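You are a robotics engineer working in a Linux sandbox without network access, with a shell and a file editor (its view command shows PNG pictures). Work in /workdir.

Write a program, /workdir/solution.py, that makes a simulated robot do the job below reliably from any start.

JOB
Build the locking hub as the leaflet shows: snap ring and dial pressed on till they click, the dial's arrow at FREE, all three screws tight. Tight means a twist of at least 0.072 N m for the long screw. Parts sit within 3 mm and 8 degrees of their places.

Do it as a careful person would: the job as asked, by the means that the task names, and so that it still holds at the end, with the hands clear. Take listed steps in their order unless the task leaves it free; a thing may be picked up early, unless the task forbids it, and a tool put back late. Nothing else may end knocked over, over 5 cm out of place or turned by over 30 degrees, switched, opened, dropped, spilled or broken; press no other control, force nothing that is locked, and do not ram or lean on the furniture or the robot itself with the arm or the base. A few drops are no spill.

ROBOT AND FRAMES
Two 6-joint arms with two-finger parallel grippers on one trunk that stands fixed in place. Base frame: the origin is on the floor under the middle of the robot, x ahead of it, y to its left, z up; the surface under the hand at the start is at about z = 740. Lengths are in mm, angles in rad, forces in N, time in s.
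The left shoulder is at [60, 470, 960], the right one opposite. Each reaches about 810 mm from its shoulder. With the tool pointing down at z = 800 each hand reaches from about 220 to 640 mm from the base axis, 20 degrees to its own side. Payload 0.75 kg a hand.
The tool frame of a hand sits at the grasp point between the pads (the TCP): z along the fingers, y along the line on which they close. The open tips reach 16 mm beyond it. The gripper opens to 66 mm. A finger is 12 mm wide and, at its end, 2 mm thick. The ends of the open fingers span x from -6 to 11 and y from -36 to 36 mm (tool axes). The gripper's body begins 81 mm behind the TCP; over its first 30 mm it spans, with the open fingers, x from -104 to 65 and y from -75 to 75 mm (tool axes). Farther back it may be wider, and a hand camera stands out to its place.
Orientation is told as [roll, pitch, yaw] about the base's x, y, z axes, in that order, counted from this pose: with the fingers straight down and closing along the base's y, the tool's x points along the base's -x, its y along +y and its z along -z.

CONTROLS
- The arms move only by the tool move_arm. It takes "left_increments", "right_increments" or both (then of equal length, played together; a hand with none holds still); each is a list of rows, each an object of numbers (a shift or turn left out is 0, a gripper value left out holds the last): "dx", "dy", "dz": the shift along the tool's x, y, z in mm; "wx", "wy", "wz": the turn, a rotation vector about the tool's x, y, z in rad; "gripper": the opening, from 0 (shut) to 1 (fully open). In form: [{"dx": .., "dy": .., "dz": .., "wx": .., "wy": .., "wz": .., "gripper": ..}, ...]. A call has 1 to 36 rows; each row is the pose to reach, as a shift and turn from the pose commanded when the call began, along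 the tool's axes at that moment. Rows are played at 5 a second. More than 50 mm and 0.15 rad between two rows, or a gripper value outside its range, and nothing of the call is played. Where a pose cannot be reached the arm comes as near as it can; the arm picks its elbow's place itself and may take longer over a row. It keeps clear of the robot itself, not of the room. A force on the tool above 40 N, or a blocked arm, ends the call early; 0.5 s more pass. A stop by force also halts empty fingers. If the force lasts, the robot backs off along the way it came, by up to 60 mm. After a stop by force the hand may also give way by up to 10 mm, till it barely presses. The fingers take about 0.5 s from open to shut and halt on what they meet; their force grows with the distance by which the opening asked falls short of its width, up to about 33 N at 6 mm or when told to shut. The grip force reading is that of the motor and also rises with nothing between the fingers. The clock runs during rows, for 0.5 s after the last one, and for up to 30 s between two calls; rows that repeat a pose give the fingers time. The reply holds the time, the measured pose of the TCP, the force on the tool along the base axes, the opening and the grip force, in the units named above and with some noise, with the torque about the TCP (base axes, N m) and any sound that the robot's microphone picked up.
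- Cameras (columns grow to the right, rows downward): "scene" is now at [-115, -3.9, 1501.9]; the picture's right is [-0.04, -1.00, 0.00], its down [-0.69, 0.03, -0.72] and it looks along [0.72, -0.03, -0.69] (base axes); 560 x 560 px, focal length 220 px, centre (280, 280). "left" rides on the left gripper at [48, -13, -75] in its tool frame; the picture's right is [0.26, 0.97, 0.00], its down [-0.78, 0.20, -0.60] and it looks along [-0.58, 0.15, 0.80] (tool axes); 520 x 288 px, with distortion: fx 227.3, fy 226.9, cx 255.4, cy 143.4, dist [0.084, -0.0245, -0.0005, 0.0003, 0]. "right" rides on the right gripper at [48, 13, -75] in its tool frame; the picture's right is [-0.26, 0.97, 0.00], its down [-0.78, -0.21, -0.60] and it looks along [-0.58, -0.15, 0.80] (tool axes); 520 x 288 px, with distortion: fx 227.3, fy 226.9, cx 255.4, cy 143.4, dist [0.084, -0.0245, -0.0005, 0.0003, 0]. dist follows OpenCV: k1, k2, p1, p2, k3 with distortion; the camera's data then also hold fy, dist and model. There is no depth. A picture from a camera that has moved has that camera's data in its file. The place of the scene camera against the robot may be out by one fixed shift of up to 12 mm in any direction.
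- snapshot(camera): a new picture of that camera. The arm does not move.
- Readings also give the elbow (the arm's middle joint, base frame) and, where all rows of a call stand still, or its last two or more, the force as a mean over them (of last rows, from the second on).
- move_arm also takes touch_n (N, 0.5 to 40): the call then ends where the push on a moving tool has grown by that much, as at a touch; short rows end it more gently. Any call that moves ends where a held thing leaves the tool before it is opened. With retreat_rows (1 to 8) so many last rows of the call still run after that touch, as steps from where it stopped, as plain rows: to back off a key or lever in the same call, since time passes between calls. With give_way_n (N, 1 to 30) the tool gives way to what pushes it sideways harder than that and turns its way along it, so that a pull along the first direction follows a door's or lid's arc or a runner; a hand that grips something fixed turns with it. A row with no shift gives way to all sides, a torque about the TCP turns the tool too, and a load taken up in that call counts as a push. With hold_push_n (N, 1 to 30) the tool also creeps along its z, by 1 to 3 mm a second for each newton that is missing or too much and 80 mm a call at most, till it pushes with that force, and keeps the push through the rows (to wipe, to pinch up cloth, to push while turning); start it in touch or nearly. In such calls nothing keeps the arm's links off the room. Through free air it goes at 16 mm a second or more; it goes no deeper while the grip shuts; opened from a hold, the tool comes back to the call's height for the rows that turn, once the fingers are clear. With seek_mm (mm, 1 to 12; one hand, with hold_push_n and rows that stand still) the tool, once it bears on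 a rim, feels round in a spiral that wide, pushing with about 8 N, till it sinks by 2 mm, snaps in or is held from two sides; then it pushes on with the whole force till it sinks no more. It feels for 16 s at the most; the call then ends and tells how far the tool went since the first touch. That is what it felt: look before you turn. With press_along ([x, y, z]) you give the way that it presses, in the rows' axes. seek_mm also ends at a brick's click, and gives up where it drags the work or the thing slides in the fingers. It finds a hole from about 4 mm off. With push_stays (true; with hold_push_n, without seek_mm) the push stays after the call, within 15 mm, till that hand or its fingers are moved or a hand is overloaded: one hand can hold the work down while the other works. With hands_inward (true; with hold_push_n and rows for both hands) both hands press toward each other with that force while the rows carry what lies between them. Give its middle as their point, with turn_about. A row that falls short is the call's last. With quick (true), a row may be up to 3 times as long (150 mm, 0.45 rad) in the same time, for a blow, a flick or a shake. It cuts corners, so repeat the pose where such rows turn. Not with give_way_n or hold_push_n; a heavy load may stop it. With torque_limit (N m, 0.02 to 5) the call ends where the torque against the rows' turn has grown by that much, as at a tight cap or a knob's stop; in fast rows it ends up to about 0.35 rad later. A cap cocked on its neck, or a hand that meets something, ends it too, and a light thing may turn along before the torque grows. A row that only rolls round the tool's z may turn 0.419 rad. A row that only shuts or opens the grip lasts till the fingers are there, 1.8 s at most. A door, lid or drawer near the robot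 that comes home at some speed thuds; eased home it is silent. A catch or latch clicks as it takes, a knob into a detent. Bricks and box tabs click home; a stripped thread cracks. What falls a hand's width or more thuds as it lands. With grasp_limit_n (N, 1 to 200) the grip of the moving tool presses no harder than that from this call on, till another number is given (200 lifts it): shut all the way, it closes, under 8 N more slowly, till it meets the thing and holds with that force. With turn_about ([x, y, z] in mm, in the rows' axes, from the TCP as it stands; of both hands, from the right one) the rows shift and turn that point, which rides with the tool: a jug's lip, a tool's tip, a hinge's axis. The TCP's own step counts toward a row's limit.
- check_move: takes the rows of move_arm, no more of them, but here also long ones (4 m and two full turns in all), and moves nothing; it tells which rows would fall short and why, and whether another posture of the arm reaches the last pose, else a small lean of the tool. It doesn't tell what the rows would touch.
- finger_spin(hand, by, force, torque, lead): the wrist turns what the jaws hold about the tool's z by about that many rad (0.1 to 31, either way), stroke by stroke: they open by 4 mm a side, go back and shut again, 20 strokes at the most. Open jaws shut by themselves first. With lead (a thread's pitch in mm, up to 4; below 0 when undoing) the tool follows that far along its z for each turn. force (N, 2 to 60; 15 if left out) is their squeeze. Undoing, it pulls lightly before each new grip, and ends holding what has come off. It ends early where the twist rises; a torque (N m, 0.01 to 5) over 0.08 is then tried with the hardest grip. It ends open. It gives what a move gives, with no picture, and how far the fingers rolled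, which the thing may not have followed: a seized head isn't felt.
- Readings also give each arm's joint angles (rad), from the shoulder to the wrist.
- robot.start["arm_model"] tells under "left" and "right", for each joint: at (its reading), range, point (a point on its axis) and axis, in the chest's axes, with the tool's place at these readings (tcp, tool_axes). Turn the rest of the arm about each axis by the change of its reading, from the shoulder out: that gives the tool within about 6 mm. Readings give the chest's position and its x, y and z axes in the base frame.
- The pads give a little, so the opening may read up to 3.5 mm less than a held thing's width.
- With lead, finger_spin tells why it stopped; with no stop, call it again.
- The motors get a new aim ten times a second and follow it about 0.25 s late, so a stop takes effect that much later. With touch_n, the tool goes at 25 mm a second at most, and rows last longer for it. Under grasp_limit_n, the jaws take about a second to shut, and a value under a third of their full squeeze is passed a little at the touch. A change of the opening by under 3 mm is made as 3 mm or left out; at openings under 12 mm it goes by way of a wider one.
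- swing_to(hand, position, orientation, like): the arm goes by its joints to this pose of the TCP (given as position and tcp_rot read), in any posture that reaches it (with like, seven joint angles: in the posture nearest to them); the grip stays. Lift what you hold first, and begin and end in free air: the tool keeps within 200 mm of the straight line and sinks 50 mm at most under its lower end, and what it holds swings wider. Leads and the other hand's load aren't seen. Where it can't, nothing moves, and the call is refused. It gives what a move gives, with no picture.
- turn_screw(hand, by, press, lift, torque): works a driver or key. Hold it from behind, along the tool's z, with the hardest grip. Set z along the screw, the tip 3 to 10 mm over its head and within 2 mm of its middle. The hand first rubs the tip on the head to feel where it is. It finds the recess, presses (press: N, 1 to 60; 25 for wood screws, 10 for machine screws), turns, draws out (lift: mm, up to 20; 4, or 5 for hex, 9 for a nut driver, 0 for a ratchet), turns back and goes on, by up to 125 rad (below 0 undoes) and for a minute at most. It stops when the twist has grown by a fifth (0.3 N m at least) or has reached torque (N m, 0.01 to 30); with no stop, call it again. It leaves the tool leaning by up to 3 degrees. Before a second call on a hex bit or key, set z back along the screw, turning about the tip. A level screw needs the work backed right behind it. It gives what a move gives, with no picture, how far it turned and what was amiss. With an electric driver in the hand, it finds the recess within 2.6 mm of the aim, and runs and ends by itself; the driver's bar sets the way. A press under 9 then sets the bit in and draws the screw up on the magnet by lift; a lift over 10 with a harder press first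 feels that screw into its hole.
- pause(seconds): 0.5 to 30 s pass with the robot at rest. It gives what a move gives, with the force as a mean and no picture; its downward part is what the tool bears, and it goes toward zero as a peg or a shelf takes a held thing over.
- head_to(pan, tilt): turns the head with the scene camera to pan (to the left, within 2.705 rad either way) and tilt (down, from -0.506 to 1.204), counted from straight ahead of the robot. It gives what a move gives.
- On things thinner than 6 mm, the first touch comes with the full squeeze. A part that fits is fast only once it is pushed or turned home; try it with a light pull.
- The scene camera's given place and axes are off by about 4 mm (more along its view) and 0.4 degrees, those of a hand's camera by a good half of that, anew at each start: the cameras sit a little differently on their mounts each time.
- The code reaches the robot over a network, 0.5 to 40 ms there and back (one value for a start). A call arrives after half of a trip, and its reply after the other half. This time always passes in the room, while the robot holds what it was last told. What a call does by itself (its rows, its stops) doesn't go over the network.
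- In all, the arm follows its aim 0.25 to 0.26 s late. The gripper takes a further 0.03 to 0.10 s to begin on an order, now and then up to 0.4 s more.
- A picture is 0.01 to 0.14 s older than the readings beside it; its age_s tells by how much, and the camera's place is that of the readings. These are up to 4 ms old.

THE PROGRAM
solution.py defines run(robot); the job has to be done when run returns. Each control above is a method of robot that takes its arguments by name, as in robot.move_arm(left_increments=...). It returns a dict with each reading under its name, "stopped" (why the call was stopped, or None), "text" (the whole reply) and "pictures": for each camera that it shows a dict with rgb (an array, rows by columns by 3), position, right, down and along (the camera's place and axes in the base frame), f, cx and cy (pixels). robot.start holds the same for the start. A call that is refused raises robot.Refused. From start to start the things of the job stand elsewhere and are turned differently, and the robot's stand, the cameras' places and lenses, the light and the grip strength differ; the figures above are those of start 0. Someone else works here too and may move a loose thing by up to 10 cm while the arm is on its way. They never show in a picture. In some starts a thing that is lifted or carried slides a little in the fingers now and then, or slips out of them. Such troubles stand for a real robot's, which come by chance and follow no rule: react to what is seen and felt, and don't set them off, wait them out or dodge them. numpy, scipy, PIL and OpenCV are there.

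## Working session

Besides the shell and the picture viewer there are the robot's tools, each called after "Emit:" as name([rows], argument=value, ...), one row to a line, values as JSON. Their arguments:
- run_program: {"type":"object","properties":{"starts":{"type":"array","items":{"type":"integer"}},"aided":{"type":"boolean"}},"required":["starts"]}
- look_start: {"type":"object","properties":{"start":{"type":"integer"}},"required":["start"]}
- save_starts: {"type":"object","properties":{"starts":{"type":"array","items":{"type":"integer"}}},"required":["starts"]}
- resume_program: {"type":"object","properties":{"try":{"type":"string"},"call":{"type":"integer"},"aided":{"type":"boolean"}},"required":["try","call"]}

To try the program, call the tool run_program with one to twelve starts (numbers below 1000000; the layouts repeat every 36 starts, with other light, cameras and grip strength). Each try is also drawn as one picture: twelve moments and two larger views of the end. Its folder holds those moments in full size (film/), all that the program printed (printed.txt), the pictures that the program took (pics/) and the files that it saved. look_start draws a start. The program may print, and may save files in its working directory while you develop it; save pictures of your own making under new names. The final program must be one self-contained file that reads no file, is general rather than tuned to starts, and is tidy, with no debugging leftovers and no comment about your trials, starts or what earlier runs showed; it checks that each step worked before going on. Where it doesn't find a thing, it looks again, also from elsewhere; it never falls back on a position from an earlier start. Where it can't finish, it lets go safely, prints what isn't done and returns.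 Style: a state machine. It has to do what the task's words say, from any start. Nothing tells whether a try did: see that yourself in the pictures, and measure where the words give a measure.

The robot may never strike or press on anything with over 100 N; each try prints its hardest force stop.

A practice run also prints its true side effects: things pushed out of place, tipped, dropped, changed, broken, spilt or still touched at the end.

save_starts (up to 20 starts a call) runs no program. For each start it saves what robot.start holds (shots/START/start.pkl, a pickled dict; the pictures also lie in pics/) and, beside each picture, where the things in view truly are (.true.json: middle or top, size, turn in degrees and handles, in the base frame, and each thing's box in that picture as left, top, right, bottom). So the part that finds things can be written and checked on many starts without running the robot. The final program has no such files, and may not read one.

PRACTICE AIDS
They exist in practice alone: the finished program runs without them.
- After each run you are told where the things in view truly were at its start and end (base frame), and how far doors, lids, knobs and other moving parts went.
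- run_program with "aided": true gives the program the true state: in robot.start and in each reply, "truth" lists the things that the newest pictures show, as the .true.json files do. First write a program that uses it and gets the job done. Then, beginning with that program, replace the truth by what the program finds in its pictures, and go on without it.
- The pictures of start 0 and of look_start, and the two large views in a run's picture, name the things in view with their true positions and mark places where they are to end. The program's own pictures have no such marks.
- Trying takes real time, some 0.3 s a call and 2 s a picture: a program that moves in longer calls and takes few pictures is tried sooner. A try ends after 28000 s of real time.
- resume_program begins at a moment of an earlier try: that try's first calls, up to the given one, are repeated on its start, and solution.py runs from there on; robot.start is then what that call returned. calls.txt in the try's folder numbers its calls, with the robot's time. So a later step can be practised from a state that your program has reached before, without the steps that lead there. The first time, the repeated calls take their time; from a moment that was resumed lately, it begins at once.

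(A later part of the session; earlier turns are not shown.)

View /workdir/tmp/v.png

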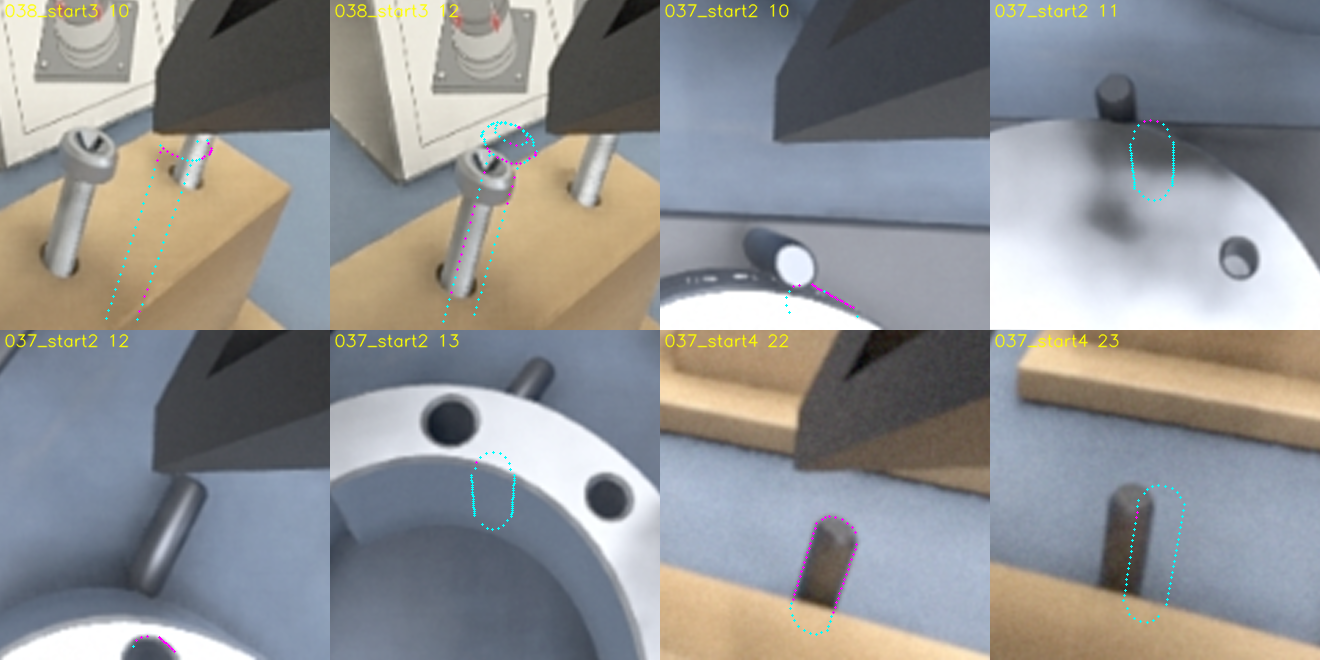

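```bash
cd /workdir && ls && wc -l src/*.py
```

```text
__pycache__
b.sh
d.sh
old
pics
runs
shots
solution.py
src
start0
tmp
  101 src/a_math.py
  105 src/b_kin.py
  177 src/c_arm.py
   88 src/d_camera.py
  279 src/d_fit.py
  112 src/e_shapes.py
  109 src/f_plan.py
  206 src/h_work.py
  254 src/k_job.py
 1431 total
```

```bash
cd /workdir && cat src/a_math.py src/b_kin.py src/c_arm.py
```

```text
import cv2
import numpy as np
from scipy import ndimage
from scipy.optimize import least_squares
from scipy.spatial.transform import Rotation

UP = np.array([0.0, 0.0, 1.0])
TABLE = 740.0


# ---------------------------------------------------------------- geometry

def rot_x(a):
    c, s = np.cos(a), np.sin(a)
    return np.array([[1.0, 0, 0], [0, c, -s], [0, s, c]])


def rot_y(a):
    c, s = np.cos(a), np.sin(a)
    return np.array([[c, 0, s], [0, 1.0, 0], [-s, 0, c]])


def rot_z(a):
    c, s = np.cos(a), np.sin(a)
    return np.array([[c, -s, 0], [s, c, 0], [0, 0, 1.0]])


def rot_exp(w):
    return cv2.Rodrigues(np.asarray(w, float))[0]


def rot_log(R):
    return Rotation.from_matrix(R).as_rotvec()


def pose(p=(0, 0, 0), R=None):
    T = np.eye(4)
    T[:3, 3] = p
    if R is not None:
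        T[:3, :3] = R
    return T


def inv(T):
    return pose(-T[:3, :3].T @ T[:3, 3], T[:3, :3].T)


def apply(T, P):
    return np.asarray(P, float) @ T[:3, :3].T + T[:3, 3]


def shifted(T, d):
    T = T.copy()
    T[..., :3, 3] += d
    return T


def twist(x):
    """The small motion given by a shift and a rotation vector."""
    return pose(x[:3], rot_exp(x[3:]))


def untwist(T):
    return np.r_[T[:3, 3], rot_log(T[:3, :3])]


def adjoint(T):
    """Carries small motions from the axes of frame T into the axes that T is given in."""
    R = T[:3, :3]
    return np.block([[R, np.cross(T[:3, 3], R.T).T], [np.zeros((3, 3)), R]])


def wrap(a, period=2 * np.pi):
    return (a + period / 2) % period - period / 2


def unit(v):
    return v / np.maximum(np.linalg.norm(v, axis=-1, keepdims=True), 1e-9)


def norm(v):
    return float(np.linalg.norm(v))


def polar(r, angle, z=0.0):
    return np.array([r * np.cos(angle), r * np.sin(angle), z])


def yaw_of(T):
    return float(np.arctan2(T[1, 0] - T[0, 1], T[0, 0] + T[1, 1]))


def tilt_of(T):
    return float(np.arccos(np.clip(T[2, 2], -1, 1)))


def turn_between(a, b):
    """The shortest rotation that takes direction a to direction b."""
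    axis = np.cross(a, b)
    return rot_exp(unit(axis) * np.arctan2(norm(axis), a @ b))



# ---------------------------------------------------------------- kinematics

TOOL_DOWN = np.diag([-1.0, 1.0, -1.0])
UPPER_ARM = np.array([59.55, 0.0, 300.0])
FOREARM = 300.0
HAND = 199.75
FULL_STRETCH = 598.0
EASY_LOW = np.array([-2.9, -1.7, 0.2, -2.6, 0.2, -2.93])
EASY_HIGH = np.array([2.9, 1.19, 2.98, 2.6, 2.08, 2.93])
WRIST_SAG = 8e-3
STIFFNESS = np.array([60.0, 280.0, 270.0, 55.0, 110.0, 6.0])


def tool_axes(heading, lean):
    """Fingers pointing down and, by `lean`, forward along `heading`; they close on a level line."""
    return rot_z(heading) @ rot_y(-lean) @ TOOL_DOWN


class Chain:
    """The joints of one arm.

    `offsets` holds what the six readings and the shoulder's place are out by, and `trim` the small motion
    that is still to be added where the hand is at work.
    """

    def __init__(self, side):
        self.sign = 1.0 if side == "right" else -1.0
        self.shoulder = np.array([60.0, -470.0 * self.sign, 960.0])
        self.offsets, self.trim = np.zeros(9), np.eye(4)

    def nominal(self, q):
        A = rot_z(self.sign * q[0]) @ rot_y(q[1])
        elbow = self.shoulder + A @ UPPER_ARM
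        A = A @ rot_y(q[2])
        wrist = elbow + FOREARM * A[:, 2]
        A = A @ rot_z(self.sign * q[3]) @ rot_y(q[4]) @ rot_z(self.sign * q[5])
        return pose(wrist + HAND * A[:, 2], A)

    def solve(self, T):
        """The joints that give nominal poses, or the stretched arm that comes nearest to them."""
        x, y, z = np.moveaxis(T[..., :3, 3] - HAND * T[..., :3, 2] - self.shoulder, -1, 0)
        upper, bend, d = norm(UPPER_ARM), np.arctan2(UPPER_ARM[0], UPPER_ARM[2]), np.sqrt(x * x + y * y + z * z)
        lift = np.arccos(np.clip((upper ** 2 + d * d - FOREARM ** 2) / (2 * upper * d), -1, 1))
        q0, q1 = np.arctan2(y, x), np.arctan2(np.hypot(x, y), z) - lift - bend
        q2 = np.arccos(np.clip((d * d - upper ** 2 - FOREARM ** 2) / (2 * upper * FOREARM), -1, 1)) + bend
        c, s, cc, ss = np.cos(q0), np.sin(q0), np.cos(q1 + q2), np.sin(q1 + q2)
        forearm = np.array([[c * cc, s * cc, -ss], [-s, c, 0 * c], [c * ss, s * ss, cc]])
        M = np.einsum("ik...,...kj->ij...", forearm, T[..., :3, :3])
        return np.stack([self.sign * q0, q1, q2, self.sign * np.arctan2(M[1, 2], M[0, 2]),
                         np.arccos(np.clip(M[2, 2], -1, 1)), self.sign * np.arctan2(M[2, 1], -M[2, 0])], -1)

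    def error(self, q):
        """True joints less read joints: the offsets, and the wrist giving under the hand's weight."""
        A = rot_y(q[1] + q[2]) @ rot_z(self.sign * q[3])
        moment = np.cross(A @ [np.sin(q[4]), 0, np.cos(q[4])], -UP)
        sag = WRIST_SAG * np.array([0, 0, 0, self.sign * moment @ A[:, 2], moment @ A[:, 1], 0])
        return self.offsets[:6] + sag

    def true_pose(self, q):
        return self.trim @ shifted(self.nominal(q + self.error(q)), self.offsets[6:])

    def joints(self, T):
        """The joint readings at which the tool truly has this pose."""
        q = self.solve(shifted(inv(self.trim) @ T, -self.offsets[6:]))
        return q - self.error(q - self.offsets[:6])

    def strain(self, q, point, force, torque):
        """How far the motors' aims must lead the joints to bear on a point of the tool (N and N m, base axes)."""
        T, load = self.nominal(q), np.zeros(6)
        for joint, nudge in enumerate(1e-5 * np.eye(6)):
            S = self.nominal(q + nudge)
            load[joint] = (apply(S, point) - apply(T, point)) @ force / 1000 + rot_log(S[:3, :3] @ T[:3, :3].T) @ torque
        return load / 1e-5 / STIFFNESS

    def azimuth(self, point):
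        return float(np.arctan2(point[1] - self.shoulder[1], point[0] - self.shoulder[0]))

    def stretch(self, T):
        return np.linalg.norm(T[..., :3, 3] - HAND * T[..., :3, 2] - self.shoulder - self.offsets[6:], axis=-1)

    def slack(self, T):
        """How far poses lie within the arm's easy range, in mm; below zero they lie outside."""
        q, stretch = self.solve(shifted(T, -self.offsets[6:])) - self.offsets[:6], self.stretch(T)
        joints = np.minimum(q - EASY_LOW, EASY_HIGH - q).min(-1)
        return np.minimum(np.minimum(FULL_STRETCH - stretch, stretch - 190.0), 200.0 * joints)

    def raised(self, T, level):
        """A pose over T at this height at least, drawn toward the shoulder as far as the reach needs."""
        T = shifted(T, UP * max(level - T[2, 3], 0))
        inward = polar(-2.0, self.azimuth(T[:3, 3] - HAND * T[:3, 2]))
        while self.stretch(T) > FULL_STRETCH + 2.0:
            T = shifted(T, inward)
        return T

    def leant(self, T, point):
        """Pose T, tipped about a point of the tool as far as the reach needs."""
        centre = apply(T, point)
        R = rot_exp(polar(0.01, self.azimuth(centre) - np.pi / 2))
        for _ in range(30):
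            if self.stretch(T) < FULL_STRETCH + 3.0:
                break
            T = pose(centre + R @ (T[:3, 3] - centre), R @ T[:3, :3])
        return T


# ---------------------------------------------------------------- arms

OPENING = 66.0
ROW_KEYS = ("dx", "dy", "dz", "wx", "wy", "wz")
FRICTION = np.array([0.0022, 0.014, 0.006, 0.002, 0.003, 0.003])
REVERSAL = np.array([0.0008, 0.004, 0.002, 0.0015, 0.0015, 0.0015])
STICKING = np.array([0.004, 0.018, 0.015, 0.012, 0.015])
PINCH = np.array([3.0, 0.0, 14.0])


class Trouble(Exception):
    """A step did not work out."""


class Arm(Chain):
    """Drives one arm to true poses.

    Each joint trails its motor's aim by a band of friction, so the aim leads in the way that the joint is
    to go. What is left of the miss after a free move goes into `command`, the pose believed commanded.
    """

    def __init__(self, robot, side):
        super().__init__(side)
        self.robot, self.side = robot, side
        self.mount = nominal_mount(self.sign)
        self.way = np.zeros(6)
        self.held, self.partner = None, None
        self.read(robot.start)
        self.goal = self.q.copy()
        self.command = self.nominal(self.q)

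    def read(self, reply):
        roll, pitch, yaw = reply[self.side + "_tcp_rot"]
        self.q = self.solve(pose(reply[self.side + "_position"], rot_z(yaw) @ rot_y(pitch) @ rot_x(roll) @ TOOL_DOWN))
        self.tool = self.true_pose(self.q)
        self.width = float(reply[self.side + "_gripper_width"])
        self.force = np.array(reply[self.side + "_wrist_force"], float)
        self.reply = reply

    def play(self, aims, opening=None, **options):
        """Plays poses as rows; tells why they were stopped, if they were."""
        poses = [self.command]
        for T in aims:
            step = untwist(inv(poses[-1]) @ T)
            n = int(np.ceil(max(norm(step[:3]) / 47.0, norm(step[3:]) / 0.14, 1e-6)))
            poses += [poses[-1] @ twist(step * k / n) for k in range(1, n)] + [T]
        for first in range(1, len(poses), 36):
            chunk = poses[first:first + 36]
            rows = [dict(zip(ROW_KEYS, map(float, untwist(inv(self.command) @ T)))) for T in chunk]
            if opening is not None:
                rows[0]["gripper"] = float(np.clip(opening / OPENING, 0, 1))
            self.read(self.robot.move_arm(**{self.side + "_increments": rows}, **options))
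            self.partner.read(self.reply)
            self.command = chunk[-1]
            stopped = self.reply["stopped"] or "as far as the arm can" in self.reply["text"] and "out of reach"
            if stopped:
                self.goal, self.command = self.q.copy(), self.nominal(self.q)
                return stopped
        return None

    def follow(self, path, opening=None, free=True, **options):
        """Runs through a list of joint readings. `free` tells that the tool touches nothing at the end."""
        aims, last = [], self.q if free else self.goal
        for q in path:
            turning = np.where(np.sign(q - last) == self.way, True, abs(q - last) > REVERSAL)
            self.way, last = np.where(turning, np.sign(q - last), self.way), np.where(turning, q, last)
            aims.append(self.nominal(q + FRICTION * self.way))
        self.goal = path[-1]
        stopped = self.play(aims, opening, **options)
        if free and not stopped:
            here, wanted = self.nominal(self.q), self.nominal(self.goal)
            shift, turn = here[:3, 3] - wanted[:3, 3], rot_log(here[:3, :3] @ wanted[:3, :3].T)
            shift *= 0.5 + 0.5 * abs(shift) / (abs(shift) + 3.0)
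            turn *= 0.4 + 0.5 * norm(turn) / (norm(turn) + 0.02)
            self.command = pose(self.command[:3, 3] + shift, rot_exp(turn) @ self.command[:3, :3])
        return stopped

    def line_path(self, start, end, speed):
        """Joint readings along a straight line, `speed` mm apart at most."""
        shift, turn = end[:3, 3] - start[:3, 3], rot_log(start[:3, :3].T @ end[:3, :3])
        n = int(np.ceil(max(norm(shift), 300.0 * norm(turn)) / speed - 1e-6))
        return [self.joints(pose(start[:3, 3] + shift * k / n, start[:3, :3] @ rot_exp(turn * k / n)))
                for k in range(1, n + 1)]

    @staticmethod
    def joint_path(start, end, speed=42.0):
        """Joint readings from one posture to another, easing in and out."""
        n = int(np.ceil((abs(end - start) * [650, 650, 450, 300, 350, 300]).max() / speed)) + 2
        steps = np.cumsum(np.minimum(np.minimum(np.arange(1, n + 1), np.arange(n, 0, -1)), 3.0))
        return [start + (end - start) * s / steps[-1] for s in steps]

    def line(self, T, speed=20.0, opening=None, free=True, **options):
        path = self.line_path(self.tool if free else self.true_pose(self.goal), T, speed)
        return self.follow(path or [self.joints(T)], opening, free, **options)

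    def miss(self, T, point):
        """By how much a point that rides on the tool is off the place where pose T would put it."""
        return apply(self.tool, point) - apply(T, point)

    def lead_in(self, T, point, drop):
        """A move of the joints that ends at a pose, coming down with a slight turn so that none of them sticks."""
        centre, turns = apply(T, point), [rot_exp(0.03 * unit(np.array(v) - 1.0)) for v in np.ndindex(3, 3, 3)]
        starts = np.array([pose(centre + UP * drop + R @ (T[:3, 3] - centre), R @ T[:3, :3]) for R in turns])
        moves = self.joints(T) - np.array([self.joints(S) for S in starts])
        slip = np.minimum(abs(moves[:, :5]) / STICKING, 1.3)
        overreach = np.maximum(self.stretch(starts) - FULL_STRETCH - 3.0, 0)
        return moves[(slip.min(1) + 0.2 * slip.mean(1) - overreach).argmax()]

    def approach(self, T, point, within, short=3.0, drop=14.0):
        """Comes down toward a pose, again and again till a point of the tool stops close over its place.

        Gives the joint readings on this way as a function of the height over the pose.
        """
        q, move = self.joints(T), self.lead_in(T, point, drop)

        def way(height):
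            return q - move * height / drop

        for k in range(6):
            if self.follow([way(1.1 * drop)] * 3 + [way(height) for height in np.linspace(drop, short, 6)[1:]]):
                raise Trouble("the hand met something on its way down")
            miss = self.miss(self.true_pose(self.goal), point)
            if norm(miss[:2]) < within + 0.1 * k and abs(miss[2]) < 1.0 + 0.3 * k:
                break
        say('   approach', k, miss @ rot_z(self.azimuth(T[:3, 3])))
        return way

    def sink(self, T, point, until, most):
        """Goes down over a pose till a point of the tool is `until` over its place, or `most` N move it no farther."""
        height, push = self.miss(T, point)[2], 0.0
        while height > until and push <= most:
            if push:
                stopped = self.press(shifted(T, UP * (height - 1.0)), point, -UP * push, rows=2)
            else:
                stopped = self.line(shifted(T, UP * max(height - 6.0, until - 3.0)), 2.5, free=False)
            before, height = height, self.miss(T, point)[2]
            say('    push %.0f' % push, self.miss(T, point) @ rot_z(self.azimuth(T[:3, 3])), 'F', np.round(self.force @ rot_z(self.azimuth(T[:3, 3]))), 'w', self.width, extra(self.reply)[:80])
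            if stopped:
                break
            push = max(push - 3.0, 0.0) if before - height > (0.7 if push else 2.5) else push + 3.0
        return height

    def relax(self):
        """Takes the load off the tool where it stands."""
        self.press(self.tool, PINCH, [0, 0, 0], rows=2)

    def rise(self, by):
        if self.line(self.raised(self.tool, self.tool[2, 3] + by), 6.0):
            raise Trouble("the hand did not come up freely")

    def press(self, T, point, force, torque=(0, 0, 0), rows=1, **options):
        """Aims at a pose, and beyond it by as much as gives this load at a point of the tool and no other."""
        self.goal = self.joints(T)
        lead = FRICTION * self.way + self.strain(self.goal, point, np.array(force, float), np.array(torque, float))
        start, aim = self.solve(self.command), self.goal + lead
        return self.play([self.nominal(start + (aim - start) * k / rows) for k in range(1, rows + 1)], **options)

    def grip(self, opening, rows=3, **options):
        return self.play([self.command] * rows, opening, **options)

    def set_trim(self, trim):
        self.trim = trim
        self.tool = self.true_pose(self.q)

    def hulls(self):
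        """The corners of the fingers' pieces, and of those of the hand behind them."""
        fingers = [points for hull in FINGER_HULLS for points in on_fingers(hull, self.width)]
        return [apply(self.tool, points) for points in fingers + HAND_HULLS]

    def look(self, *others):
        """A picture from the hand's camera, with its own fingers and these other hands masked."""
        picture = Picture(self.robot.snapshot(camera=self.side)["pictures"][self.side], self.tool @ self.mount)
        for hull in self.hulls()[:-len(HAND_HULLS)] + [hull for other in others for hull in other.hulls()]:
            picture.cover(hull)
        return picture
```

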